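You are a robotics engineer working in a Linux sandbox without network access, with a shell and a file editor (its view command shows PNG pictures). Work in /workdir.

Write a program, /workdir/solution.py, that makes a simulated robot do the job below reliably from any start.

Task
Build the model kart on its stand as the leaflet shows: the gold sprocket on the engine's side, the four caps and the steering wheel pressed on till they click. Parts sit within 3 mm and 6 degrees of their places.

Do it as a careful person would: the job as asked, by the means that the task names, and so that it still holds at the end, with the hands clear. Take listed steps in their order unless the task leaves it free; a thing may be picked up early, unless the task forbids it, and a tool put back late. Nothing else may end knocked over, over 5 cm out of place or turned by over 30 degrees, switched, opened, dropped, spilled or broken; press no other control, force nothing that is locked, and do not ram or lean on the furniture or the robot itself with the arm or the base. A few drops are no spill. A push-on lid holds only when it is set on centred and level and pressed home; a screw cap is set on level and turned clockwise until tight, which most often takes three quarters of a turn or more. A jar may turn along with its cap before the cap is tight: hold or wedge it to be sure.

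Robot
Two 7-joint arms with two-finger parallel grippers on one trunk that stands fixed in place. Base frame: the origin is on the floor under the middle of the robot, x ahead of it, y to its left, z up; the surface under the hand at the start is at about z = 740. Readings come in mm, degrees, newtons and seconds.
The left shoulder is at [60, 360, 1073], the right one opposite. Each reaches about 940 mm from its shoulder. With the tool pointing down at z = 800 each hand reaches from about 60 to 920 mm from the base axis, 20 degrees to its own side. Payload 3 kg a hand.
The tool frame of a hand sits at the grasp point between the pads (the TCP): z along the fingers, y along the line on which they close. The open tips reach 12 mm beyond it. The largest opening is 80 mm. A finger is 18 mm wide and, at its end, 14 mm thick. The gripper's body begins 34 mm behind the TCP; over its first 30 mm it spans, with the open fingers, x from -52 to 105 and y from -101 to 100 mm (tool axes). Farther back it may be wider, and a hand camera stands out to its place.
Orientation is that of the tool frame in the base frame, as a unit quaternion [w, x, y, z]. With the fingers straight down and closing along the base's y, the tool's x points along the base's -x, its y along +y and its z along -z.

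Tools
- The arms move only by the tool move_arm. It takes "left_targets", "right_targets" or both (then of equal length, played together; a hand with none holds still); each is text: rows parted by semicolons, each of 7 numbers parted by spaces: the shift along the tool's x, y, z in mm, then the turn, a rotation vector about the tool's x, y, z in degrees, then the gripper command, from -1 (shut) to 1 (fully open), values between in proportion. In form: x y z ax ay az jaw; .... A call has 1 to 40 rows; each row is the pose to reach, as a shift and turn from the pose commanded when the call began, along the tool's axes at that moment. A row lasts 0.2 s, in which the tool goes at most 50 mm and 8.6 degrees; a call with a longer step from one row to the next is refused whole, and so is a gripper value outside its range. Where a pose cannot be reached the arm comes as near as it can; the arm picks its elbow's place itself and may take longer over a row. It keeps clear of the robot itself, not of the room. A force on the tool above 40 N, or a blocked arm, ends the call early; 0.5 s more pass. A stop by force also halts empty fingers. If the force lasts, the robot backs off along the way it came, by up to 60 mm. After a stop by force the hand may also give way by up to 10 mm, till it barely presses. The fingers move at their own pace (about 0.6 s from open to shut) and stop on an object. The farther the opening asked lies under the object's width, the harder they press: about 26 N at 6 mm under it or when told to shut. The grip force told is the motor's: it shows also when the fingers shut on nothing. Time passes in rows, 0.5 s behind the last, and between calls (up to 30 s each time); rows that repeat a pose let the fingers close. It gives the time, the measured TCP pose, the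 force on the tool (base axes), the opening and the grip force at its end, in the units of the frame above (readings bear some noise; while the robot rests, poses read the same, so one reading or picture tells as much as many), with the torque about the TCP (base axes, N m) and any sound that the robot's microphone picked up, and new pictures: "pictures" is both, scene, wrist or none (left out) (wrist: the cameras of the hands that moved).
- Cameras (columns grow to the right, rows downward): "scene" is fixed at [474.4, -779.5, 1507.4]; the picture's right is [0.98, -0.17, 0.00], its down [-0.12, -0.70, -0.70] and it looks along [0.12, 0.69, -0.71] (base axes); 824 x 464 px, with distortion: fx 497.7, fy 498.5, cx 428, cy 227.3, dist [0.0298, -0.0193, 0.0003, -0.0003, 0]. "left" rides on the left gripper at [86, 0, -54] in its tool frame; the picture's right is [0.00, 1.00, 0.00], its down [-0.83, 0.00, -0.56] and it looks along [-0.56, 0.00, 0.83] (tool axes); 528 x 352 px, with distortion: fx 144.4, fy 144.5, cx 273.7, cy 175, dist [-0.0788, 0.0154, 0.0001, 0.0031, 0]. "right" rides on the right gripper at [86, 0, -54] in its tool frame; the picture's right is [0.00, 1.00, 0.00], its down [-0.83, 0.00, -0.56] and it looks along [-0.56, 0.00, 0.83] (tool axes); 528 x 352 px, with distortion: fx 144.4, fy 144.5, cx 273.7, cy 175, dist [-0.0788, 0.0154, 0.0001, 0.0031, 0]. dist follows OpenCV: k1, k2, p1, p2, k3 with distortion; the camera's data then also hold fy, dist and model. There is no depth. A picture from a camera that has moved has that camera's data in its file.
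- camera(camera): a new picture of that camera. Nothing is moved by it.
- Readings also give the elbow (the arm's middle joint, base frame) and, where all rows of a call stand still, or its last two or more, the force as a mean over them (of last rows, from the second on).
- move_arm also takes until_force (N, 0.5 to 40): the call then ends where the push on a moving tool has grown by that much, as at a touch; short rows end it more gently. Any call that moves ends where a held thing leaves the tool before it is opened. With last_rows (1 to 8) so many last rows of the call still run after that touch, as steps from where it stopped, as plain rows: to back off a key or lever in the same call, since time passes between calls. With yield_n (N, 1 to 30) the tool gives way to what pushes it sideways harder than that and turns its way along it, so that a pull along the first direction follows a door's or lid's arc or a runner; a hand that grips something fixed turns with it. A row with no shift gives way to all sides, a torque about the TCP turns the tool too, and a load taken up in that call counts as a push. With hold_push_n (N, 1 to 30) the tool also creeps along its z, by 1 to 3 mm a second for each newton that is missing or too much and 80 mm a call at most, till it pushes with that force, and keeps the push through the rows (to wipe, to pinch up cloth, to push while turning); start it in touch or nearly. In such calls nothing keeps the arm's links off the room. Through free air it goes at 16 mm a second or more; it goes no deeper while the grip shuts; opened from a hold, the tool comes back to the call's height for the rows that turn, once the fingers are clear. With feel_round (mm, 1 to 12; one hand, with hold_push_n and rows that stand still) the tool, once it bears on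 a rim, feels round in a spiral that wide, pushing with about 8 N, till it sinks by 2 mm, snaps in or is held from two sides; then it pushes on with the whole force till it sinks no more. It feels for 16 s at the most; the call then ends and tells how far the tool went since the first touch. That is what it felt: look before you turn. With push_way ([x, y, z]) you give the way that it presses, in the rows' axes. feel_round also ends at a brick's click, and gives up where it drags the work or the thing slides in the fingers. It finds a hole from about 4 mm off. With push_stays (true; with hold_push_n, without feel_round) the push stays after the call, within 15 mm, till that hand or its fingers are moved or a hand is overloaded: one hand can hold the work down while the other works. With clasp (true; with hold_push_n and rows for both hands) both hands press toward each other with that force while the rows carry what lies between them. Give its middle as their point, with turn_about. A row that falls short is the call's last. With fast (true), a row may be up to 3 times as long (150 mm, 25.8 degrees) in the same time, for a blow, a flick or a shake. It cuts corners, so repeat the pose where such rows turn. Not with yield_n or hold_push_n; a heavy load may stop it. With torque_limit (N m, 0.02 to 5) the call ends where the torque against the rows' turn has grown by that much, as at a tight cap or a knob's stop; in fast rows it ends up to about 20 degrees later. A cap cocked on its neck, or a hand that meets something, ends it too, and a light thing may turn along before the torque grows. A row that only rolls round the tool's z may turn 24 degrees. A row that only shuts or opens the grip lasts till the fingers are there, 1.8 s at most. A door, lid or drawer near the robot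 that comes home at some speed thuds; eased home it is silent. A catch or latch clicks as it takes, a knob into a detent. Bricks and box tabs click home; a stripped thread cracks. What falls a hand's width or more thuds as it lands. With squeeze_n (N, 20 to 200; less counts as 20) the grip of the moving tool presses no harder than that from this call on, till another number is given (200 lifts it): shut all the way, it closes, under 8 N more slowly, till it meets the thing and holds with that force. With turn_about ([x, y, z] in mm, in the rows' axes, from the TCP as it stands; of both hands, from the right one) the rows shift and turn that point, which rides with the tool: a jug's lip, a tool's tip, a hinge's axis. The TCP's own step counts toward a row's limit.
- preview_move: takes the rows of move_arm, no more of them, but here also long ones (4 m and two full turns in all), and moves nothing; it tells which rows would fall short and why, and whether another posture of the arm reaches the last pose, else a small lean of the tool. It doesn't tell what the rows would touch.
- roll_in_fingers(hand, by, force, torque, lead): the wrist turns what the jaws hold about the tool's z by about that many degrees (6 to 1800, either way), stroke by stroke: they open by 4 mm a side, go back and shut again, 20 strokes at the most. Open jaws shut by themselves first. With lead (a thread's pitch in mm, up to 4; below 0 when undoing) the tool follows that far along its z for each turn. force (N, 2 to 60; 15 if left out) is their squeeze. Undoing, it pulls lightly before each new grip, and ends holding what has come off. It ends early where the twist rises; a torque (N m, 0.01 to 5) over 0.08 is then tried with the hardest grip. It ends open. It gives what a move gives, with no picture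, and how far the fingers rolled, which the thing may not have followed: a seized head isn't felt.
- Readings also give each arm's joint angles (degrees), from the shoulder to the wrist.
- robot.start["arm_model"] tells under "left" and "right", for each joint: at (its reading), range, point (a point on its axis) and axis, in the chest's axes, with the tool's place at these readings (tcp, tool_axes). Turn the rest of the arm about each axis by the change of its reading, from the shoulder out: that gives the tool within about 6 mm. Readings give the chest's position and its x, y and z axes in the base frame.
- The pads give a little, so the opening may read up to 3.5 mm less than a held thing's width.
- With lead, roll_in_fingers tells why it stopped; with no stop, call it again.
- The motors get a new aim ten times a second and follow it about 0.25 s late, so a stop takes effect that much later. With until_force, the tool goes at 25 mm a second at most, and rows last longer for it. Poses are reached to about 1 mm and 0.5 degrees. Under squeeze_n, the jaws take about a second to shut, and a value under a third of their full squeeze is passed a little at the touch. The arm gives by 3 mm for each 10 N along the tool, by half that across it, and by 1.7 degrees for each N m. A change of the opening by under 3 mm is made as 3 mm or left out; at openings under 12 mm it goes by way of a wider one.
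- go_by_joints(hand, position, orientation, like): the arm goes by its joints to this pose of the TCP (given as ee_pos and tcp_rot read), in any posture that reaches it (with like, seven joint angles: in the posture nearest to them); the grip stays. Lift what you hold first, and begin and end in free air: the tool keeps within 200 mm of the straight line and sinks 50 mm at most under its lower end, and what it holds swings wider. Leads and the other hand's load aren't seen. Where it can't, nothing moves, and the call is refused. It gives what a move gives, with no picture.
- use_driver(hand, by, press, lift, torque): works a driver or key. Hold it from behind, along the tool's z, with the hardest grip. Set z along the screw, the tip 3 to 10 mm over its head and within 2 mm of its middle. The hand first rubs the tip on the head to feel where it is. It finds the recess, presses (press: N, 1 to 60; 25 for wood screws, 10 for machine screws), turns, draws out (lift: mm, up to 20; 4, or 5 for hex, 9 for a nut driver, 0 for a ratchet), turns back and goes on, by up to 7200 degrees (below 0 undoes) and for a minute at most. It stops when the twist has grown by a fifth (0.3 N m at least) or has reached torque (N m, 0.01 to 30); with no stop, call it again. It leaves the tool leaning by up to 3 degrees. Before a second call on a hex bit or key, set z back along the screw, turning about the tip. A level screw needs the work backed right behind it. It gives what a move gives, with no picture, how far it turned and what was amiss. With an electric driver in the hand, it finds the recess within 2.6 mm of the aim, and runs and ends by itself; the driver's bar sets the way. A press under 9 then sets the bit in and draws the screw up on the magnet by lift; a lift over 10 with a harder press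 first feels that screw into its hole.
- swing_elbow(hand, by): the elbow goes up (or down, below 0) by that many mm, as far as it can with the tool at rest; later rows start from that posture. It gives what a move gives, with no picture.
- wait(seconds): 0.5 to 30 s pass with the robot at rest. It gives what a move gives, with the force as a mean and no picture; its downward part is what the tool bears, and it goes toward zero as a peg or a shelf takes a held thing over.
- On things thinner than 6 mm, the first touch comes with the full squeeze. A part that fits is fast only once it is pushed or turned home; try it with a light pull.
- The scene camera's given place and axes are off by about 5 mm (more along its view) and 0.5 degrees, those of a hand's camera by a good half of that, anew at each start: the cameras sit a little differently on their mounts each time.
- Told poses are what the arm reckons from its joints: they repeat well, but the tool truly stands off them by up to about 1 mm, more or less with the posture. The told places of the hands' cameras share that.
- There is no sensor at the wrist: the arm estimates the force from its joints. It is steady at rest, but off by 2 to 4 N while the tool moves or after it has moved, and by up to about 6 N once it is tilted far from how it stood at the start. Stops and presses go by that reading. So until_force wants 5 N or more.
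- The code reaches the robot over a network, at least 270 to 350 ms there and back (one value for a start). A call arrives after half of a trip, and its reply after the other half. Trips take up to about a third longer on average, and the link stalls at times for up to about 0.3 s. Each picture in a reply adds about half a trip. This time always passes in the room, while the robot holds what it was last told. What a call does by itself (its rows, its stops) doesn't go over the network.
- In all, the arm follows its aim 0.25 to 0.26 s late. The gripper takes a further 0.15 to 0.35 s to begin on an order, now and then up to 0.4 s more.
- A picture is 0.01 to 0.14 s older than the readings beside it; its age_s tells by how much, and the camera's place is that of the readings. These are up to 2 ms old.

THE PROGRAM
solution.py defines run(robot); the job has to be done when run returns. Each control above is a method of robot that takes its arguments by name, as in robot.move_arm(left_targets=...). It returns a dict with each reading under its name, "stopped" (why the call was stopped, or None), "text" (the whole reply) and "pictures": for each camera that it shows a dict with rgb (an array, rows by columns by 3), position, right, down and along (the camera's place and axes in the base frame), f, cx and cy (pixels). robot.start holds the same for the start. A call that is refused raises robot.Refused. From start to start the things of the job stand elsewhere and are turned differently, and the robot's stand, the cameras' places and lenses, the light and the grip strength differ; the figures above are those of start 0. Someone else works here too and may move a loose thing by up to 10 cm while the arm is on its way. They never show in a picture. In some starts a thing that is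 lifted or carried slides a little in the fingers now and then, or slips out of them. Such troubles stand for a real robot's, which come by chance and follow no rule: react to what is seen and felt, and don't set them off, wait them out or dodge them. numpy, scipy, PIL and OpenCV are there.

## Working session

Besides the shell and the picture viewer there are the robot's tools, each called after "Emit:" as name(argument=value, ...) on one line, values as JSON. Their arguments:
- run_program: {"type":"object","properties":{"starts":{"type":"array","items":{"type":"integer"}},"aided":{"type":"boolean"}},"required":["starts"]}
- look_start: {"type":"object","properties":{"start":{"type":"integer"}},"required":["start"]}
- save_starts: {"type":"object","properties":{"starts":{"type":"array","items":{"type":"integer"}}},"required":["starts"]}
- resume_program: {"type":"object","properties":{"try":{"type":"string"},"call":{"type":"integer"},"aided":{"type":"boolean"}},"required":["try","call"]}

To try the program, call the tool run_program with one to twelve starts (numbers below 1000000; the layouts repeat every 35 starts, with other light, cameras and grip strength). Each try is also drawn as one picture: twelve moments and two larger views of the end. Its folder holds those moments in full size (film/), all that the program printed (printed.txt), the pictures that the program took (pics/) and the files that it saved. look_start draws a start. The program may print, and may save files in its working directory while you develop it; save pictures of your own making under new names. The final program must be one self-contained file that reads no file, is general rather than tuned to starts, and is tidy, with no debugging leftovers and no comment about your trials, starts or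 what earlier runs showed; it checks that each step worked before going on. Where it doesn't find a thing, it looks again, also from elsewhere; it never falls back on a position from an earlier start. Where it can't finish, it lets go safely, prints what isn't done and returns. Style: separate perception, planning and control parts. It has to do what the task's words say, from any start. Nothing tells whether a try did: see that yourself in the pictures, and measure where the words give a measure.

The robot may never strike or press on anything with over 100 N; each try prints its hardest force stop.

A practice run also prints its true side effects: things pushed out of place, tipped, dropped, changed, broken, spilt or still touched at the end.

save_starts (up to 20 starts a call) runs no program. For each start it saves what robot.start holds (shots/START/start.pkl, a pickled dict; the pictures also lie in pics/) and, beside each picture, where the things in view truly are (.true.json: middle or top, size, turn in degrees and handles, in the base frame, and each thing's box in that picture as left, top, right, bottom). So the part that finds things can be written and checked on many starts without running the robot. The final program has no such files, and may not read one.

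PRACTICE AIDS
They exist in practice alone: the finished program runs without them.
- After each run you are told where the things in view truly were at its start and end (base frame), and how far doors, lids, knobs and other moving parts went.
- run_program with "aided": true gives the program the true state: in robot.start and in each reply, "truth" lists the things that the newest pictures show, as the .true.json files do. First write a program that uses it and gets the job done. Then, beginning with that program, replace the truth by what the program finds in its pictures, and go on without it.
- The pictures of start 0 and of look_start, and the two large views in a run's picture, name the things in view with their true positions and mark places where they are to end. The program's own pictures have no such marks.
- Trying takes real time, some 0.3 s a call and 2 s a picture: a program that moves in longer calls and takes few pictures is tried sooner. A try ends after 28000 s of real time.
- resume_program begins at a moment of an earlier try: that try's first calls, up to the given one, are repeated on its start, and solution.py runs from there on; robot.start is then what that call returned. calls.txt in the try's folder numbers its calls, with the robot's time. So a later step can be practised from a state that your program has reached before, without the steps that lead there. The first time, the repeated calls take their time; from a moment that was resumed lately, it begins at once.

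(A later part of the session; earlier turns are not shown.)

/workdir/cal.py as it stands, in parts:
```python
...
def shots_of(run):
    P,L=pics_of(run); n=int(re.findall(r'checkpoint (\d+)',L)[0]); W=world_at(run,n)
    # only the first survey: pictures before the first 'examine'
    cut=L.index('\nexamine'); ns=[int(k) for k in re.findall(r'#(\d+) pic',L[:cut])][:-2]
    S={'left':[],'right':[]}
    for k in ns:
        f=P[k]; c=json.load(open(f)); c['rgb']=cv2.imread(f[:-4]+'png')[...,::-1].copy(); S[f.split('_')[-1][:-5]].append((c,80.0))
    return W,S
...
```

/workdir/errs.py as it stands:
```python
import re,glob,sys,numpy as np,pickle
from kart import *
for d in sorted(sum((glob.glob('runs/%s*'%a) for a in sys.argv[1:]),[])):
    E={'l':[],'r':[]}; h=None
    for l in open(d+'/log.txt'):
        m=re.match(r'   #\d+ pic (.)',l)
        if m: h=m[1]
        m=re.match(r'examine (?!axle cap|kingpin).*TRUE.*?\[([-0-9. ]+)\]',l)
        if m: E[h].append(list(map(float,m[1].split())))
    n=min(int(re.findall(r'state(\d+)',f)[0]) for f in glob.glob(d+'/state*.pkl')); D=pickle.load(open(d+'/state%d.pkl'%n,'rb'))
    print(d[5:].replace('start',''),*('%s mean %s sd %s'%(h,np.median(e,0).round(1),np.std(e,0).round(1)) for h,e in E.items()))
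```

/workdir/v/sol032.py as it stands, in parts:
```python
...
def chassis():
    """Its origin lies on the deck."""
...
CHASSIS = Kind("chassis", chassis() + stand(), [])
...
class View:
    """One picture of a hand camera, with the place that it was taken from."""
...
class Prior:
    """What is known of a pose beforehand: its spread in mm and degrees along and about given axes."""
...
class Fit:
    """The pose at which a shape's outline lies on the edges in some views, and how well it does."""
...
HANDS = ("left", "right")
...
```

```bash
cd /workdir && cat src/40_fit.py src/62_terrain.py src/64_grips.py
```

```text
# ======================================================================================
# Perception: fitting a shape to the edges in pictures
# ======================================================================================

def first_hit(bodies, eye, rays):
    """Depth and paint of what rays meet first among (shape, pose) bodies."""
    depth, paint = np.full(len(rays), np.inf), np.full(len(rays), -1)
    for shape, pose in bodies:
        new_depth, new_paint = shape.cast(carry(inverse(pose), eye), rays @ pose[:3, :3])
        paint = np.where(new_depth < depth, new_paint, paint)
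        depth = np.minimum(depth, new_depth)
    return depth, paint


class Outline:
    """The points at which a body should show an edge in a view; they can be carried along a little."""

    def __init__(self, view, shape, pose, others=(), most=200):
        self.view = view
        rows, points, outward = shape.contours(carry(inverse(pose), view.eye))
        keep = np.flatnonzero(view.camera.holds(view.project(carry(pose, points))))
        stride = len(keep) // most + 1
        keep = keep[::stride]
        edges, points, outward = shape.edges[rows[keep]], points[keep], outward[keep]
        away = np.linalg.norm(carry(pose, points) - view.eye, axis=1)
        beside = carry(pose, points + outward * (0.7 * away / view.camera.focal[0])[:, None])
        depth, behind = first_hit([(shape, pose), *others], view.eye, unit(beside - view.eye))
        inside = shape.colours[edges[:, 13].astype(int)]
        seen = (depth > away - 1.5) & (behind != inside)
        self.own_points, self.own_outward, self.inside = points[seen], outward[seen], inside[seen]
        points, along = carry(pose, self.own_points), edges[seen, 3:6] @ pose[:3, :3].T
        pixels = view.project(points)
        along = (view.project(points + 0.1 * along) - pixels) / 0.1
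        across = (view.project(points + 0.1 * self.own_outward @ pose[:3, :3].T) - pixels) / 0.1
        normals = unit(np.c_[-along[:, 1], along[:, 0]])
        self.normals = normals * np.sign(dot(normals, across))[:, None]
        self.scale = np.maximum(dot(self.normals, across), 1e-3)
        self.length = np.linalg.norm(along, axis=1) * edges[seen, 14] * stride

    def edges(self, points, reach):
        """For each point: how far outward the picture's edge lies (pixels), and how clear it is."""
        steps = np.arange(-reach - 2, reach + 2.01, 0.5)
        strips = sample(self.view.image, self.view.project(points)[:, None] + steps[:, None] * self.normals[:, None])
        slope = np.linalg.norm(strips[:, 4:-2] - strips[:, 2:-4], axis=2)
        before, here, after = slope[:, :-2], slope[:, 1:-1], slope[:, 2:]
        places = steps[4:-4] + 0.25 * (before - after) / np.minimum(before - 2 * here + after, -1e-6)
        clear = np.where((here >= before) & (here > after), np.clip(here / (here + 12) * 2 - 0.4, 0, 1), 0)
        votes = VOTES[self.inside[:, None], tones_of(strips)]
        drop = np.where(self.inside[:, None] == STEEL, 0.7, np.clip(votes[:, 1:-7] - votes[:, 7:-1], -1, 1))
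        clear = clear * np.maximum(0.4 + 0.6 * drop, 0.1)
        best = np.argmax(clear * np.exp(-0.5 * (np.clip(places, -99, 99) / (0.6 * reach)) ** 2), axis=1)
        rows = np.arange(len(best))
        return np.where(clear[rows, best] > 0, places[rows, best], 0), clear[rows, best]

    def measure(self, pose, pivot, reach):
        """Normal equations for a shift of the body and a turn about the pivot; agreeing and whole length."""
        if len(self.own_points) == 0:
            return np.zeros((6, 6)), np.zeros(6), np.zeros(2)
        points, outward = carry(pose, self.own_points), self.own_outward @ pose[:3, :3].T
        offsets, clear = self.edges(points, reach)
        tolerance = max(0.5, 0.4 * reach)
        weights = clear / (1 + (offsets / tolerance) ** 2) ** 2 * np.minimum(self.length, 8) / 8
        weights *= (self.scale / (0.6 * tolerance)) ** 2
        slopes = np.c_[outward, np.radians(np.cross(points - pivot, outward))]
        agreeing = self.length @ (clear * np.exp(-0.5 * (offsets / 0.7) ** 2))
        return (slopes.T @ (slopes * weights[:, None]), slopes.T @ (weights * offsets / self.scale),
                np.array([agreeing, self.length.sum()]))


class Prior:
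    """What is known of a pose beforehand: its spread in mm and degrees along and about given axes."""

    def __init__(self, pose, spread, axes=np.eye(3)):
        self.pose = pose
        both = np.kron(np.eye(2), axes)
        self.firmness = both @ np.diag(1 / np.array(spread, float) ** 2) @ both.T

    def pull(self, pose, point):
        miss = np.r_[carry(self.pose, point) - carry(pose, point), rotvec(self.pose @ inverse(pose))]
        return self.firmness @ miss


class Fit:
    """The pose at which a shape's outline lies on the edges in some views, and how well it does."""

    def __init__(self, shape, prior, views, others=(), reaches=(3, 2, 1.5), point=None, start=None, most=200):
        point = shape.centre if point is None else point
        pose = prior.pose if start is None else start
        for reach in reaches:
            outlines = [Outline(view, shape, pose, [*view.fingers, *others], most) for view in views]
            for _ in range(3):
                pivot = carry(pose, point)
                firmness, pull, lengths = map(sum, zip(*(outline.measure(pose, pivot, reach) for outline in outlines)))
                step = np.linalg.solve(firmness + prior.firmness, pull + prior.pull(pose, point))
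                pose = nudged(pose, 1.2 * step, pivot)
        self.pose, self.firmness = pose, firmness
        self.length, self.agreement = lengths[1], lengths[0] / (lengths[1] + 10)


def calibrate(views, chassis_pose=None):
    """Corrects a camera's mount by the fingers in its views and, once that is known, by the chassis."""
    camera, still = views[0].camera, copy.copy(views[0])
    still.image = np.mean([view.image for view in views], axis=0)
    if chassis_pose is None:
        rough = np.r_[rough_offset(still), 0, 0, 0]
        fits = [fit_mount(rough + [0, 0, nearer, 0, 0, 0], still) for nearer in (-1.5, 0, 1.5, 3)]
        camera.offset = max(fits, key=lambda fit: fit[1])[0]
    else:
        near = [view for view in views if np.linalg.norm(view.eye - chassis_pose[:3, 3]) < 330]
        camera.offset = fit_mount(camera.offset, still, near, chassis_pose)[0]
    for view in views:
        view.remount()


def fit_mount(offset, still, views=(), chassis_pose=None):
    """A camera's offset, improved by the fingers in one view and the chassis in others; and the length that agrees."""
    camera, firmness = still.camera, np.diag(1 / np.array([4, 4, 4, 0.35, 0.35, 0.35, 5, 5, 5, 5, 5, 5]) ** 2)
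    for reach in (4, 4, 4, 3, 3, 3, 2.5, 2.5, 2, 2, 1.5, 1.5, 1.5):
        camera.offset = offset
        matrix, vector, agreeing = firmness.copy(), -firmness @ np.r_[offset, np.zeros(6)], 0.0
        terms = [(still, *finger) for finger in still.fingers] + [(view, CHASSIS.shape, chassis_pose) for view in views]
        for view, shape, pose in terms:
            view.remount()
            outline = Outline(view, shape, pose, () if shape is FINGER else view.fingers, 300)
            own_matrix, own_vector, lengths = outline.measure(pose, view.eye, reach)
            link = np.c_[-np.kron(np.eye(2), view.pose[:3, :3]), np.eye(6)]
            link[:3, 9:] = np.radians(np.cross(np.eye(3), view.eye - pose[:3, 3])).T
            link[:, 6:] *= shape is not FINGER
            weight = 2.0 if shape is FINGER else 0.15
            matrix += weight * link.T @ own_matrix @ link
            vector += weight * link.T @ own_vector
            agreeing += lengths[0]
        step = 1.2 * np.linalg.solve(matrix, vector)
        offset = offset + step[:6]
        if views:
            chassis_pose = nudged(chassis_pose, step[6:], chassis_pose[:3, 3])
    return offset, agreeing


def rough_offset(view):
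    """The shift of a camera off its told place that puts the fingers' outlines on the strongest edges."""
    outlines = [(Outline(view, shape, pose), pose) for shape, pose in view.fingers]
    local = np.vstack([carry(inverse(view.told) @ pose, outline.own_points) for outline, pose in outlines])
    normals = np.vstack([outline.normals for outline, _ in outlines])
    shifts = np.array(list(itertools.product(np.arange(-15, 15.1, 1.5), repeat=3)))
    pixels = view.camera.project(local - shifts[:, None])
    steps = np.linalg.norm(sample(view.image, pixels + 1.2 * normals) - sample(view.image, pixels - 1.2 * normals), axis=2)
    return shifts[np.argmax(np.minimum(steps, 60).mean(1))]


# ======================================================================================
# Planning: keeping clear of things
# The hand comes down and leaves straight up, so a map of heights tells all that matters.
# ======================================================================================

def tops(shape, pose, cells):
    """The height of a body's upper side over (x, y) cells; minus infinity beside it."""
    centre = carry(pose, shape.centre)
    eye = centre + 20000 * UP
    rays = unit(np.c_[cells, np.full(len(cells), centre[2])] - eye)
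    return eye[2] + shape.cast(carry(inverse(pose), eye), rays @ pose[:3, :3])[0] * rays[:, 2]


def thinned(points, spacing):
    return points[np.unique(np.floor(points / spacing).astype(int), axis=0, return_index=True)[1]]


def probes_of(shape, spacing):
    """Points that stand for a shape in checks of clearance."""
    return thinned(np.vstack([shape.corners, shape.edges[:, :3], shape.skin]), spacing)


ELBOW_ROOM = 50.0
FINGER_PROBES = probes_of(FINGER, 4.0)
WRIST_PROBES = np.vstack([spread_directions(40) * 62 - [0, 0, z] for z in (170, 220)])
PALM_PROBES = np.vstack([probes_of(PALM, 5.0)[probes_of(PALM, 5.0)[:, 2] > -50], probes_of(PALM, 12.0), WRIST_PROBES])


def finger_probes(openings, stride=1):
    """For each opening, points on both fingers in the tool's axes."""
    one = (FINGER_PROBES[::stride] + np.multiply.outer(openings, [0, 0.5, 0])[..., None, :]).astype(np.float32)
    return np.concatenate([one, one * np.float32([-1, -1, 1])], axis=-2)


def neighbours(part, pose, others):
    """Those of the other parts that are near a part if it is at a pose, the nearest first."""
    skin = cKDTree(carry(pose, part.kind.shape.skin))
    spaces = {other: skin.query(carry(other.pose, other.kind.shape.skin))[0].min() for other in others if other is not part}
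    return sorted((other for other in spaces if spaces[other] < ELBOW_ROOM), key=spaces.get)


def hand_probes(opening):
    return np.vstack([finger_probes(np.array(opening)), PALM_PROBES])


def tips_on(point, tool):
    """The tool pose, shifted so that the lowest edge of the shut fingers is at a point."""
    corners = np.vstack([carry(pose, shape.corners) for shape, pose in fingers(tool, 0)])
    return shift(*point - corners[corners[:, 2] < corners[:, 2].min() + 0.6].mean(0)) @ tool


class Terrain:
    """The heights of the ground and of bodies round a point, swollen by a row of margins."""

    def __init__(self, ground, bodies, middle, half, step=1.0, margins=(0, 1, 2, 3, 4, 6, 9)):
        self.corner, self.step, self.margins = np.array(middle[:2]) - half, step, np.array(margins)
        axes = [np.arange(low, low + 2 * reach, step) for low, reach in zip(self.corner, half)]
        self.grid = np.stack(np.meshgrid(*axes, indexing="ij"), axis=-1)
        self._raise(ground.height(self.grid).astype(np.float32), bodies)

    def cells(self, points):
        size = self.layers.shape[1:]
        rows, columns = (np.clip((points[..., k] - self.corner[k]) / self.step + 0.5, 0, size[k] - 1).astype(np.int32)
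                         for k in (0, 1))
        return rows * size[1] + columns

    def lift(self, points):
        """How far points have to rise to keep the widest margin."""
        return (self.layers[-1].ravel()[self.cells(points)] - points[..., 2]).max()

    def margin(self, poses, probes):
        """For each pose the widest margin that its probes keep; -1 where they touch something."""
        widest = np.full(len(poses), -1.0)
        for first in range(0, len(poses), 300):
            rows = np.arange(first, min(first + 300, len(poses)))
            points = carry(poses[rows], probes if probes.ndim == 2 else probes[rows])
            cells, levels = self.cells(points), points[..., 2]
            for margin, layer in zip(self.margins, self.layers):
                clear = (layer.ravel()[cells] < levels).all(1)
                rows, cells, levels = rows[clear], cells[clear], levels[clear]
                widest[rows] = margin
        return widest

    def _raise(self, heights, bodies):
        for shape, pose in bodies:
            corners = (carry(pose, shape.corners)[:, :2] - self.corner) / self.step
            window = tuple(slice(max(0, int(low)), max(0, int(high) + 2)) for low, high in zip(corners.min(0), corners.max(0)))
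            if heights[window].size:
                own = tops(shape.solid, pose, self.grid[window].reshape(-1, 2)).reshape(heights[window].shape)
                heights[window] = np.maximum(heights[window], own)
        discs = [cv2.getStructuringElement(cv2.MORPH_ELLIPSE, (2 * round(margin / self.step) + 1,) * 2) for margin in self.margins]
        self.plain = heights
        self.layers = np.array([cv2.dilate(heights, disc) + 0.6 + 0.3 * margin for disc, margin in zip(discs, self.margins)],
                               np.float32)

    def with_body(self, shape, pose):
        terrain = copy.copy(self)
        terrain._raise(self.plain.copy(), [(shape, pose)])
        return terrain

    def height(self, points):
        return self.plain.ravel()[self.cells(points)]

    def clearance(self, points):
        return np.maximum(points[..., 2] - self.height(points), -3)


# ======================================================================================
# Planning: grips
# ======================================================================================

WIDEST_GRIP, NARROWEST_OPENING, FULL_OPENING = 74.0, 13.0, 80.0
HANDING_SPARE = 20.0
JAW_FRAMES = {"x": turn(y=90), "y": turn(x=90), "z": np.eye(4)}


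class Grips:
    """The ways to take a kind of part: tool poses in its frame, with their widths and costs.

    A square grip has both pads flat on the part; the others only serve to move or turn it.
    """

    def __init__(self, kind):
        self.kind = kind
        found = []
        for axis, spots in kind.holds.items():
            found += [self._across(JAW_FRAMES[axis] @ turn(*angle * turn(y=kind.lean)[:3, 2]), spots, True) for angle in kind.flats]
            if kind.long_way is not None and not kind.long_way["xyz".index(axis)]:
                found += [self._across(JAW_FRAMES[axis] @ turn(*angle * kind.long_way), None, False)
                          for angle in (-36, -26, -18, -10, 10, 18, 26, 36, 45)]
        found += [([tool], [width], [2.0], [False]) for tool, width in kind.makeshifts]
        tools, self.widths, self.costs, self.square = (np.concatenate(column * 2) for column in zip(*found))
        tools[len(tools) // 2:] = tools[len(tools) // 2:] @ turn(z=180)
        self.tools = tools

    def _across(self, laid, spots, square):
        """Grips that close along the z axis when the part is laid so."""
        shape = self.kind.shape
        corners = carry(laid, shape.corners)[:, :2]
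        low, high = np.floor(corners.min(0)) - 22, corners.max(0) + 22
        cells = np.stack(np.meshgrid(*map(np.arange, low, high), indexing="ij"), axis=-1)
        faces = [tops(shape, flip @ laid, cells.reshape(-1, 2) * [1, flip[1, 1]]).reshape(cells.shape[:2]).clip(-999)
                 for flip in (np.eye(4), turn(x=180).round())]
        if spots is None:
            steps = np.maximum(2.5, np.ptp(corners, axis=0) / 22) if square else np.ptp(corners, axis=0) / 11
            steps[np.argmin(steps)] = steps.min() if square else 1.5
            ticks = [np.arange(-count, count + 1) * step for step, count in zip(steps, (np.ptp(corners, axis=0) / 2 + 4) // steps)]
            middles = np.array(list(itertools.product(*ticks))) + carry(laid, shape.centre * (np.abs(shape.centre) > 0.5))[:2]
        else:
            middles = carry(laid, spots)[:, :2]
        ticks = np.arange(-10, 11, 2.0)
        pad = np.array(list(itertools.product(ticks, ticks)))
        ring = np.abs(pad).max(1)
        natural = laid[:3, :3] @ turn(y=self.kind.lean)[:3, 2]
        first = np.degrees(np.arctan2(natural[1], natural[0])) if square else 0
        found = []
        for angle in first + np.arange(0, 360, 7.5 if square else 22.5):
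            spun = turn(z=angle)
            rows, columns = np.rint(middles[:, None] + pad @ spun[:2, :2].T - low).astype(int).transpose(2, 0, 1)
            under = np.array([face[rows, columns] for face in faces])
            inner, reached, outer = (under[..., ring <= size].max(2) for size in (6, 8, 10))
            touch = (under > reached[..., None] - 0.7) & (ring <= 8)
            contacts = touch @ pad / touch.sum(2, keepdims=True)
            widths, area = reached.sum(0), 4.0 * (touch.all(0).sum(1) if square else touch.sum(2).min(0))
            good = ((widths > 4) & (widths < WIDEST_GRIP) & (area >= 20) & ((reached - inner).max(0) < 0.7)
                    & ((outer - reached).max(0) < 1.2) & (np.linalg.norm(contacts[0] - contacts[1], axis=1) < 0.45 * widths))
            tools = np.tile(spun @ frame(axes=[[0, 0, -1], [-1, 0, 0], [0, 1, 0]]) @ shift(z=-PAD_MIDDLE), (good.sum(), 1, 1))
            tools[:, :3, 3] += np.c_[middles, (reached[0] - reached[1]) / 2][good]
            lever = np.linalg.norm(middles - carry(laid, shape.centre)[:2], axis=1)
            costs = 1.5 * np.maximum(0, 1 - area / 160) + 0.012 * lever + (0 if square else 1.5)
            costs += 1.5 * (self.kind.lean != 0 and (angle - first) % 90 > 1)
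            found.append((inverse(laid) @ tools, widths[good], costs[good], np.full(good.sum(), square)))
        return [np.concatenate(column) for column in zip(*found)]


@functools.cache
def grips_of(kind):
    return Grips(kind)


class Hold:
    """The one grip that a hand has on a part."""

    def __init__(self, kind, in_hand, width):
        self.kind, self.tools, self.widths = kind, inverse(in_hand)[None], np.array([width])
        self.costs, self.square = np.zeros(1), np.ones(1, bool)


def hands_fit(grips, first, second):
    """Whether two open hands keep clear of each other at these grips."""
    one, other = (carry(grips.tools[grip], hand_probes(grips.widths[grip] + HANDING_SPARE)[::2]) for grip in (first, second))
    return cKDTree(one).query(other, distance_upper_bound=20)[0].min() > 18


def on_level(shape, pose, level=0.0):
    """The pose, moved up or down till the shape's lowest point is at a level."""
    return shift(z=level - carry(pose, shape.corners)[:, 2].min()) @ pose


def twins_of(kind, pose, leeway=()):
    """The poses that are as good as this one, and what each costs; leeway lists turns by which it may lean."""
    twins = kind.nearest_twin(pose, np.eye(4)) @ kind.symmetries[::max(1, len(kind.symmetries) // 24)]
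    leaning = [on_level(kind.shape, turn(*sign * np.array(lean)), kind.shape.low[2]) for lean in leeway for sign in (-1, 1)]
    poses = np.concatenate([twins, *(twins @ lean for lean in leaning)])
    return poses, 1.5 * (np.arange(len(poses)) >= len(twins))


def from_above(grips, twins):
    """For each pose of a part and each grip: whether the hand would come from above."""
    ups = twins[:, 2, :3]
    return (ups @ grips.tools[:, :3, 2].T < -0.55) & (np.abs(ups @ grips.tools[:, :3, 1].T) < 0.52)


def crowding(margins):
    return np.where(margins > 0, 4 / np.clip(margins, 0.5, 6) ** 1.5, np.inf)


class Stations:
    """Tool poses at which some of the grips can take or leave a part that lies at a given pose."""

    def __init__(self, grips, allowed, pose, bare, leeway, spares, arms):
        """bare: the terrain without the part. spares: by how much the jaws may open wider than the part."""
        self.terrain = terrain = bare.with_body(grips.kind.shape, pose)
        self.count = len(grips.tools)
        twins, twin_costs = twins_of(grips.kind, pose, leeway)
        twin, grip = np.nonzero(from_above(grips, twins) & allowed)
        tools = twins[twin] @ grips.tools[grip]
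        rows = np.flatnonzero(np.any([arm.may_reach(tools) for arm in arms], axis=0))
        rows = rows[terrain.margin(tools[rows], PALM_PROBES[::12]) >= 0]
        best, openings = np.full(len(tools), -1.0), np.zeros(len(tools))
        closing = np.zeros(len(tools))
        closing[rows] = bare.margin(tools[rows], finger_probes(grips.widths[grip[rows]] + 3, 3))
        for extra in spares:
            rows = rows[(best[rows] < 4) & (best[rows] < closing[rows]) & (closing[rows] > 0)]
            tried = np.clip(grips.widths[grip[rows]] + extra, NARROWEST_OPENING, FULL_OPENING)
            margins = np.minimum(terrain.margin(tools[rows], finger_probes(tried, 3)), closing[rows])
            better = margins > best[rows]
            best[rows[better]], openings[rows[better]] = margins[better], tried[better]
        rows = best > 0
        self.grips, self.tools, self.openings, self.poses = grip[rows], tools[rows], openings[rows], twins[twin[rows]]
        leans = np.degrees(np.arccos(-self.tools[:, 2, 2].clip(-1, 1)))
        self.leaning = 0.8 * (leans / 40) ** 2 + 3 * self.tools[:, 2, 1] ** 2 + twin_costs[twin[rows]]
        self.rough = self.by_grip(np.arange(rows.sum()), self.leaning + crowding(best[rows]))
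        self.exact = np.full(rows.sum(), np.nan)

    def by_grip(self, rows, costs):
        """The least of the costs for each grip."""
        least = np.full(self.count, np.inf)
        np.minimum.at(least, self.grips[rows], costs)
        return least

    def checked(self, numbers):
        """The rows of these grips that pass a closer check of clearance, and their costs."""
        rows = np.flatnonzero(np.isin(self.grips, numbers))
        new = rows[np.isnan(self.exact[rows])]
        margins = np.minimum(self.terrain.margin(self.tools[new], finger_probes(self.openings[new])),
                             self.terrain.margin(self.tools[new], PALM_PROBES) - 1)
        self.exact[new] = self.leaning[new] + crowding(margins)
        rows = rows[np.isfinite(self.exact[rows])]
        return rows, self.exact[rows]
```

```bash
cd /workdir && export OMP_NUM_THREADS=1 OPENBLAS_NUM_THREADS=1 && python errs.py 030 032 033 && cat cal.py && cat cal4.py && cat rep.py && grep -n "class Ground" -A40 src/*.py | cut -d- -f3- | head -70
```

```text
030_141 l mean [-0.8  0.8  1.5] sd [0.4 0.4 1.1] r mean [1.  0.9 1.4] sd [0.3 0.3 0.5]
030_142 l mean [0.4 0.7 0.4] sd [0.3 0.4 1. ] r mean [ 0.3 -1.9  0.4] sd [0.3 0.2 0.6]
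030_143 l mean [ 0.1 -0.6  0.5] sd [0.2 0.2 1.3] r mean [-0.8  0.5  1.2] sd [0.3 0.4 0.5]
030_144 l mean [0.7 1.2 0.5] sd [0.3 0.9 1. ] r mean [ 0.  -1.7  0. ] sd [0.5 0.7 1. ]
030_145 l mean [0.5 0.  0.4] sd [0.4 0.4 1.5] r mean [-0.6  0.   1. ] sd [0.5 0.7 1. ]
030_146 l mean [0.8 0.6 0.8] sd [0.4 0.7 1.1] r mean [-0.2 -1.2  1.2] sd [0.4 0.3 0.4]
030_147 l mean [ 0.  -0.4  0.9] sd [0.2 0.3 1.1] r mean [-0.6  0.7  1.2] sd [0.4 0.3 0.5]
030_148 l mean [-0.1  0.6 -0.2] sd [0.4 1.  1.8] r mean [-0.2 -0.7 -1.5] sd [0.3 1.3 1.3]
030_149 l mean [0.7 0.4 0.2] sd [0.2 0.6 1.7] r mean [-0.6 -0.6  0.5] sd [0.3 1.  1.6]
032_150 l mean [-0.5  0.6  0.5] sd [0.8 0.5 1.1] r mean [1.4 0.1 1.2] sd [0.9 0.4 0.5]
032_151 l mean [-0.7  0.  -0.6] sd [0.3 0.4 1.3] r mean [1.  1.3 1.7] sd [0.3 0.4 0.9]
032_152 l mean [-0.7  0.4  0.6] sd [0.3 0.3 1.2] r mean [0.6 0.8 1.1] sd [0.3 0.3 0.5]
032_153 l mean [0.8 0.6 0.3] sd [0.3 0.5 1.4] r mean [-0.4 -0.4 -1.2] sd [0.3 0.3 0.5]
032_154 l mean [ 0.1 -1.3  1.2] sd [0.3 0.5 1.2] r mean [-0.4  0.8  1.8] sd [0.1 0.2 0.5]
032_155 l mean [ 0.5 -0.5 -0.1] sd [0.4 0.3 1. ] r mean [-1.   0.1  0.6] sd [0.3 0.3 0.5]
032_156 l mean [-0.2 -0.2  1.2] sd [0.5 0.4 1.1] r mean [-0.1  0.9  0.8] sd [0.4 0.2 0.6]
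032_157 l mean [-0.   0.  -0.2] sd [0.2 0.3 1.1] r mean [-0.4 -0.7  0.5] sd [0.2 0.4 0.7]
032_158 l mean [ 0.  -0.2  0.7] sd [0.4 0.4 1.2] r mean [-0.3  0.6  0.8] sd [0.3 0.2 0.5]
033_159 l mean [-0.2  0.4 -1.1] sd [0.5 0.2 1.4] r mean [-0.8 -0.6  0.3] sd [0.4 0.4 0.4]
033_160 l mean [ 0.3  0.5 -0.2] sd [0.4 0.3 1.7] r mean [-0.8 -0.1 -0.6] sd [0.4 0.3 0.4]
033_161 l mean [-1.5  0.4  0. ] sd [0.4 0.3 1. ] r mean [0.9 0.5 0.4] sd [0.3 0.4 0.5]
033_162 l mean [-0.2  0.7  0.6] sd [0.5 0.3 1.3] r mean [ 1.7 -0.5  1.5] sd [0.4 0.3 0.3]
033_163 l mean [-0.5  1.8 -1.2] sd [0.4 1.1 1.1] r mean [ 1.2 -0.7  1.5] sd [0.3 1.1 2. ]
033_164 l mean [-0.6  0.   1. ] sd [0.3 0.6 1.3] r mean [1.  0.6 1.6] sd [0.5 0.7 0.5]
033_165 l mean [-0.4 -0.6  0.8] sd [0.2 0.5 1.3] r mean [-0.3  1.2  1.1] sd [0.3 0.4 0.6]
033_166 l mean [-0.6 -0.8  0.2] sd [0.6 0.7 1.3] r mean [-0.6  0.8  1.2] sd [0.3 0.3 0.4]
033_167 l mean [0.1 0.9 0.4] sd [0.4 0.4 1.2] r mean [ 0.2 -0.4  1.1] sd [0.5 0.3 0.5]
from rv import *
import sys
def shots_of(run):
    P,L=pics_of(run); n=int(re.findall(r'checkpoint (\d+)',L)[0]); W=world_at(run,n)
    # only the first survey: pictures before the first 'examine'
    cut=L.index('\nexamine'); ns=[int(k) for k in re.findall(r'#(\d+) pic',L[:cut])][:-2]
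    S={'left':[],'right':[]}
    for k in ns:
        f=P[k]; c=json.load(open(f)); c['rgb']=cv2.imread(f[:-4]+'png')[...,::-1].copy(); S[f.split('_')[-1][:-5]].append((c,80.0))
    return W,S
if __name__=='__main__':
  for run in sys.argv[1:]:
    W,S=shots_of(run)
    print(run,{h:len(s) for h,s in S.items()},W.chassis[:3,3].round(1))
    for h in HANDS:
        cam=Camera([p for p,_ in S[h]],W.cameras[h].in_tool); V=[View(cam,*s) for s in S[h]]
        print(h,'run',W.cameras[h].offset.round(2), 'near',sum(np.linalg.norm(v.eye-W.chassis[:3,3])<330 for v in V))
        still=copy.copy(V[0]); still.image=np.mean([v.image for v in V],axis=0); print('  rough',rough_offset(still))
        calibrate(V); print('  fingers',cam.offset.round(2))
        for i in range(4):
            calibrate(V,W.chassis); print('  chassis',cam.offset.round(2))
from cal import *
def resid(V,C):
    near=[v for v in V if np.linalg.norm(v.eye-C[:3,3])<330]
    C=Fit(CHASSIS.shape,Prior(C,(2,2,2,1,1,1)),near,reaches=(3,2,1.5),most=400).pose
    F=[Fit(CHASSIS.shape,Prior(C,(3,3,3,.05,.05,.05)),[v],reaches=(3,2,1.5),most=400) for v in near]
    e=np.array([(f.pose-C)[:3,3] for f in F]); return '%d rms %.2f ag %.2f'%(len(near),np.sqrt((e**2).sum(1).mean()),np.mean([f.agreement for f in F])),C[:3,3]
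for run in sys.argv[1:]:
    W,S=shots_of(run); out=[run[4:]]; Cs=[[],[]]
    for h in HANDS:
        cam=Camera([p for p,_ in S[h]],W.cameras[h].in_tool); cam.offset=W.cameras[h].offset.copy(); V=[View(cam,*s) for s in S[h]]
        a,c0=resid(V,W.chassis); cam.offset=np.zeros(6); [v.remount() for v in V]; calibrate(V); f=cam.offset.copy(); calibrate(V,W.chassis); b,c1=resid(V,W.chassis); Cs[0].append(c0); Cs[1].append(c1)
        out+=[h[0],a,'->',b[2:],'d',(cam.offset-W.cameras[h].offset).round(1)]
    print(*out,'LR %.1f->%.1f'%(np.linalg.norm(Cs[0][0]-Cs[0][1]),np.linalg.norm(Cs[1][0]-Cs[1][1])),flush=True)
"""rep(path, old, new): exact unique replace"""
def rep(path,old,new,n=1):
    p='/workdir/src/'+path if '/' not in path else path; s=open(p).read(); assert s.count(old)>=1,('missing',old); assert n==0 or s.count(old)==n,('count',s.count(old),old); open(p,'w').write(s.replace(old,new))
import ast
def meth(path,cls,new):
    """replace or add methods of a class; new is indented by 4"""
    import textwrap
    p='/workdir/src/'+path; src=textwrap.dedent(new).strip('\n'); NL=src.split('\n')
    for f in ast.parse(src).body:
        s=open(p).read(); L=s.split('\n'); C=[c for c in ast.parse(s).body if getattr(c,'name','')==cls][0]
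        st=min([f.lineno]+[d.lineno for d in f.decorator_list]); t=[('    '+l if l else l) for l in NL[st-1:f.end_lineno]]
        o=[g for g in C.body if getattr(g,'name',0)==f.name]
        if o: o=o[0]; L[min([o.lineno]+[d.lineno for d in o.decorator_list])-1:o.end_lineno]=t
        else: L[C.end_lineno:C.end_lineno]=['']+t
        open(p,'w').write('\n'.join(L))
def drop(path,name,cls=None):
    p='/workdir/src/'+path; s=open(p).read(); L=s.split('\n'); B=ast.parse(s).body
    if cls: B=[c for c in B if getattr(c,'name','')==cls][0].body
    o=[g for g in B if getattr(g,'name',0)==name][0]; del L[min([o.lineno]+[d.lineno for d in o.decorator_list])-(2 if cls else 3):o.end_lineno]; open(p,'w').write('\n'.join(L))
def fn(path,new):
    from setfn import setfn; setfn('/workdir/src/'+path,new.strip('\n'))
src/25_parts.py:107:class Ground:
    """The table with the kit's board on it."""

    def __init__(self, chassis_pose):
        yaw = np.degrees(np.arctan2(chassis_pose[1, 0], chassis_pose[0, 0]))
        self.pose = shift(*chassis_pose[:3, 3]) @ turn(z=yaw)
        self.mat = chassis_pose[2, 3] - DECK_OVER_MAT
        self.table = self.mat - MAT_OVER_TABLE

    def beyond_edge(self, points):
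        """How far points lie outside the board's rim (below zero: inside it)."""
        local = (points[..., :2] - self.pose[:2, 3]) @ self.pose[:2, :2]
        return np.max(np.abs(local - BOARD_MIDDLE) - BOARD_HALF, axis=-1)

    def height(self, points):
        return np.where(self.beyond_edge(points) < 0, self.mat, self.table)

    def clearance(self, points):
        """Distance of points from the ground (below zero: sunk into it)."""
        return np.minimum(points[..., 2] - self.table, np.maximum(points[..., 2] - self.mat, self.beyond_edge(points)))
```

```bash
cd /workdir && export OMP_NUM_THREADS=1 OPENBLAS_NUM_THREADS=1 && cat > cal5.py <<'E'
from cal import *
for run in sys.argv[1:]:
    W,S=shots_of(run); C={}; n={}
    for h in HANDS:
        V=[View(W.cameras[h],*s) for s in S[h]]
        near=sorted(V,key=lambda v:np.linalg.norm(v.eye-W.chassis[:3,3]))[:6]
        f=Fit(CHASSIS.shape,Prior(W.chassis,(3,3,3,.1,.1,.1)),near,reaches=(3,2,1.5),most=400); C[h]=f.pose; n[h]=(round(np.linalg.norm(near[0].eye-W.chassis[:3,3])),round(np.linalg.norm(near[-1].eye-W.chassis[:3,3])),round(f.agreement,2))
    E={'l':[],'r':[]}; F={'l':[],'r':[]}; h=None
    for l in open('runs/'+run+'/log.txt'):
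        m=re.match(r'   #\d+ pic (.)',l)
        if m: h=m[1]
        m=re.match(r'examine (?!axle cap|kingpin).*TRUE.*?\[([-0-9. ]+)\]',l)
        if m: E[h].append(list(map(float,m[1].split())))
        m=re.match(r'chassis \[([-0-9. ]+)\|',l)
        if m: F[h].append(W.chassis[:3,:3]@list(map(float,m[1].split())))
    print(run[4:],'survey r-l',(C['right']-C['left'])[:3,3].round(1),'errs',(np.median(E['l'],0)-np.median(E['r'],0)).round(1),'follow l',np.median(F['l'],0).round(1),'r',np.median(F['r'],0).round(1),'sv l',(C['left']-W.chassis)[:3,3].round(1),'r',(C['right']-W.chassis)[:3,3].round(1),flush=True)
E
(python cal5.py $(ls runs | grep '^033') > /tmp/a.txt 2>&1 &) ; python cal5.py $(ls runs | grep '^032') > /tmp/b.txt 2>&1; sleep 15; cat /tmp/b.txt /tmp/a.txt
```

```text
start150 survey r-l [-2.   0.4 -0.2] errs [-2.   0.5 -0.6] follow l [1.5 0.  0.4] r [-1.3  0.1 -0.2] sv l [ 1.9 -0.2 -0.1] r [-0.1  0.2 -0.3]
start151 survey r-l [-1.4 -0.8 -2.1] errs [-1.7 -1.3 -2.3] follow l [1.  1.1 0.2] r [-0.1 -0.4 -1.5] sv l [-0.1  0.1 -0. ] r [-1.5 -0.8 -2.1]
start152 survey r-l [-1.3  0.1  0.1] errs [-1.3 -0.4 -0.5] follow l [1.8 0.2 0.5] r [ 0.3 -0.4  0. ] sv l [ 1.3 -0.  -0.1] r [-0.1  0.  -0. ]
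start153 survey r-l [2.4 1.6 2.8] errs [1.2 1.  1.5] follow l [-0.3 -0.  -2.1] r [1.4 0.5 0.3] sv l [-2.4 -1.6 -2.9] r [ 0.   0.  -0.1]
start154 survey r-l [ 0.3 -1.8  0.5] errs [ 0.4 -2.1 -0.6] follow l [0.5 0.5 1.1] r [ 0.7 -1.3  1.1] sv l [-0.1  0.6  0.5] r [ 0.2 -1.1  1. ]
start155 survey r-l [ 1.5 -0.5  0.1] errs [ 1.5 -0.6 -0.7] follow l [0.2 0.1 0.1] r [ 1.4 -0.3  0.5] sv l [-0.2  0.2  0. ] r [ 1.3 -0.4  0.1]
start156 survey r-l [-0.2 -1.   1. ] errs [-0.1 -1.   0.4] follow l [0.7 0.8 0.4] r [ 0.2 -0.4  1.2] sv l [ 0.1  0.3 -0.3] r [-0.  -0.7  0.7]
start157 survey r-l [ 0.8  1.2 -1.1] errs [ 0.4  0.7 -0.7] follow l [ 0.3 -0.3  0.2] r [ 0.9  0.6 -0.5] sv l [-0.1  0.  -0. ] r [ 0.7  1.2 -1.1]
start158 survey r-l [ 0.6 -0.4 -0.3] errs [ 0.3 -0.8 -0.2] follow l [0.2 0.2 0.6] r [ 1.  -0.6  0.1] sv l [-0.3  0.3  0.3] r [ 0.3 -0.1  0.1]
start159 survey r-l [ 0.2  1.2 -0.1] errs [ 0.6  1.  -1.4] follow l [ 0.2 -1.2  1. ] r [ 0.6 -0.3  0.2] sv l [-0.1 -1.2 -0. ] r [ 0.1  0.1 -0.1]
start160 survey r-l [1.9 0.9 1.4] errs [1.1 0.6 0.4] follow l [-1.3 -0.6 -0.8] r [0.3 0.1 0.2] sv l [-1.9 -0.9 -1.3] r [0.  0.  0.1]
start161 survey r-l [-1.9  0.2  0.1] errs [-2.4 -0.  -0.4] follow l [2.4 0.  0.1] r [ 0.3 -0.3  0.2] sv l [ 2.  -0.1 -0.1] r [ 0.1  0.1 -0.1]
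start162 survey r-l [-2.8  1.4 -0.2] errs [-1.9  1.2 -0.9] follow l [ 0.2 -0.1  0.5] r [-1.4  1.   0. ] sv l [-0. -0.  0.] r [-2.8  1.4 -0.2]
start163 survey r-l [-1.2  3.1 -3.1] errs [-1.7  2.5 -2.7] follow l [0.4 0.1 0.1] r [ 0.   0.2 -2.8] sv l [0.1 0.  0. ] r [-1.1  3.2 -3.1]
start164 survey r-l [-1.4 -0.9  0.5] errs [-1.5 -0.6 -0.6] follow l [ 1.3 -0.1  0.4] r [-0.2 -0.8  0.6] sv l [1.3 0.4 0. ] r [-0.1 -0.6  0.6]
start165 survey r-l [ 0.  -1.7  0.5] errs [-0.1 -1.8 -0.3] follow l [0.3 0.9 0.8] r [ 0.2 -1.2  0.9] sv l [-0.   0.6  0.4] r [ 0.  -1.1  0.9]
start166 survey r-l [ 0.1 -1.6 -0.4] errs [ 0.  -1.6 -1. ] follow l [-0.2  0.2  1.2] r [-0.2 -1.2  0.5] sv l [-0.   0.9  0.9] r [ 0.1 -0.7  0.5]
start167 survey r-l [ 0.3  1.3 -0.3] errs [-0.1  1.3 -0.7] follow l [ 0.2 -0.6 -0.1] r [ 0.1  0.3 -0.5] sv l [ 0.  -0.5 -0.5] r [ 0.3  0.8 -0.8]
```

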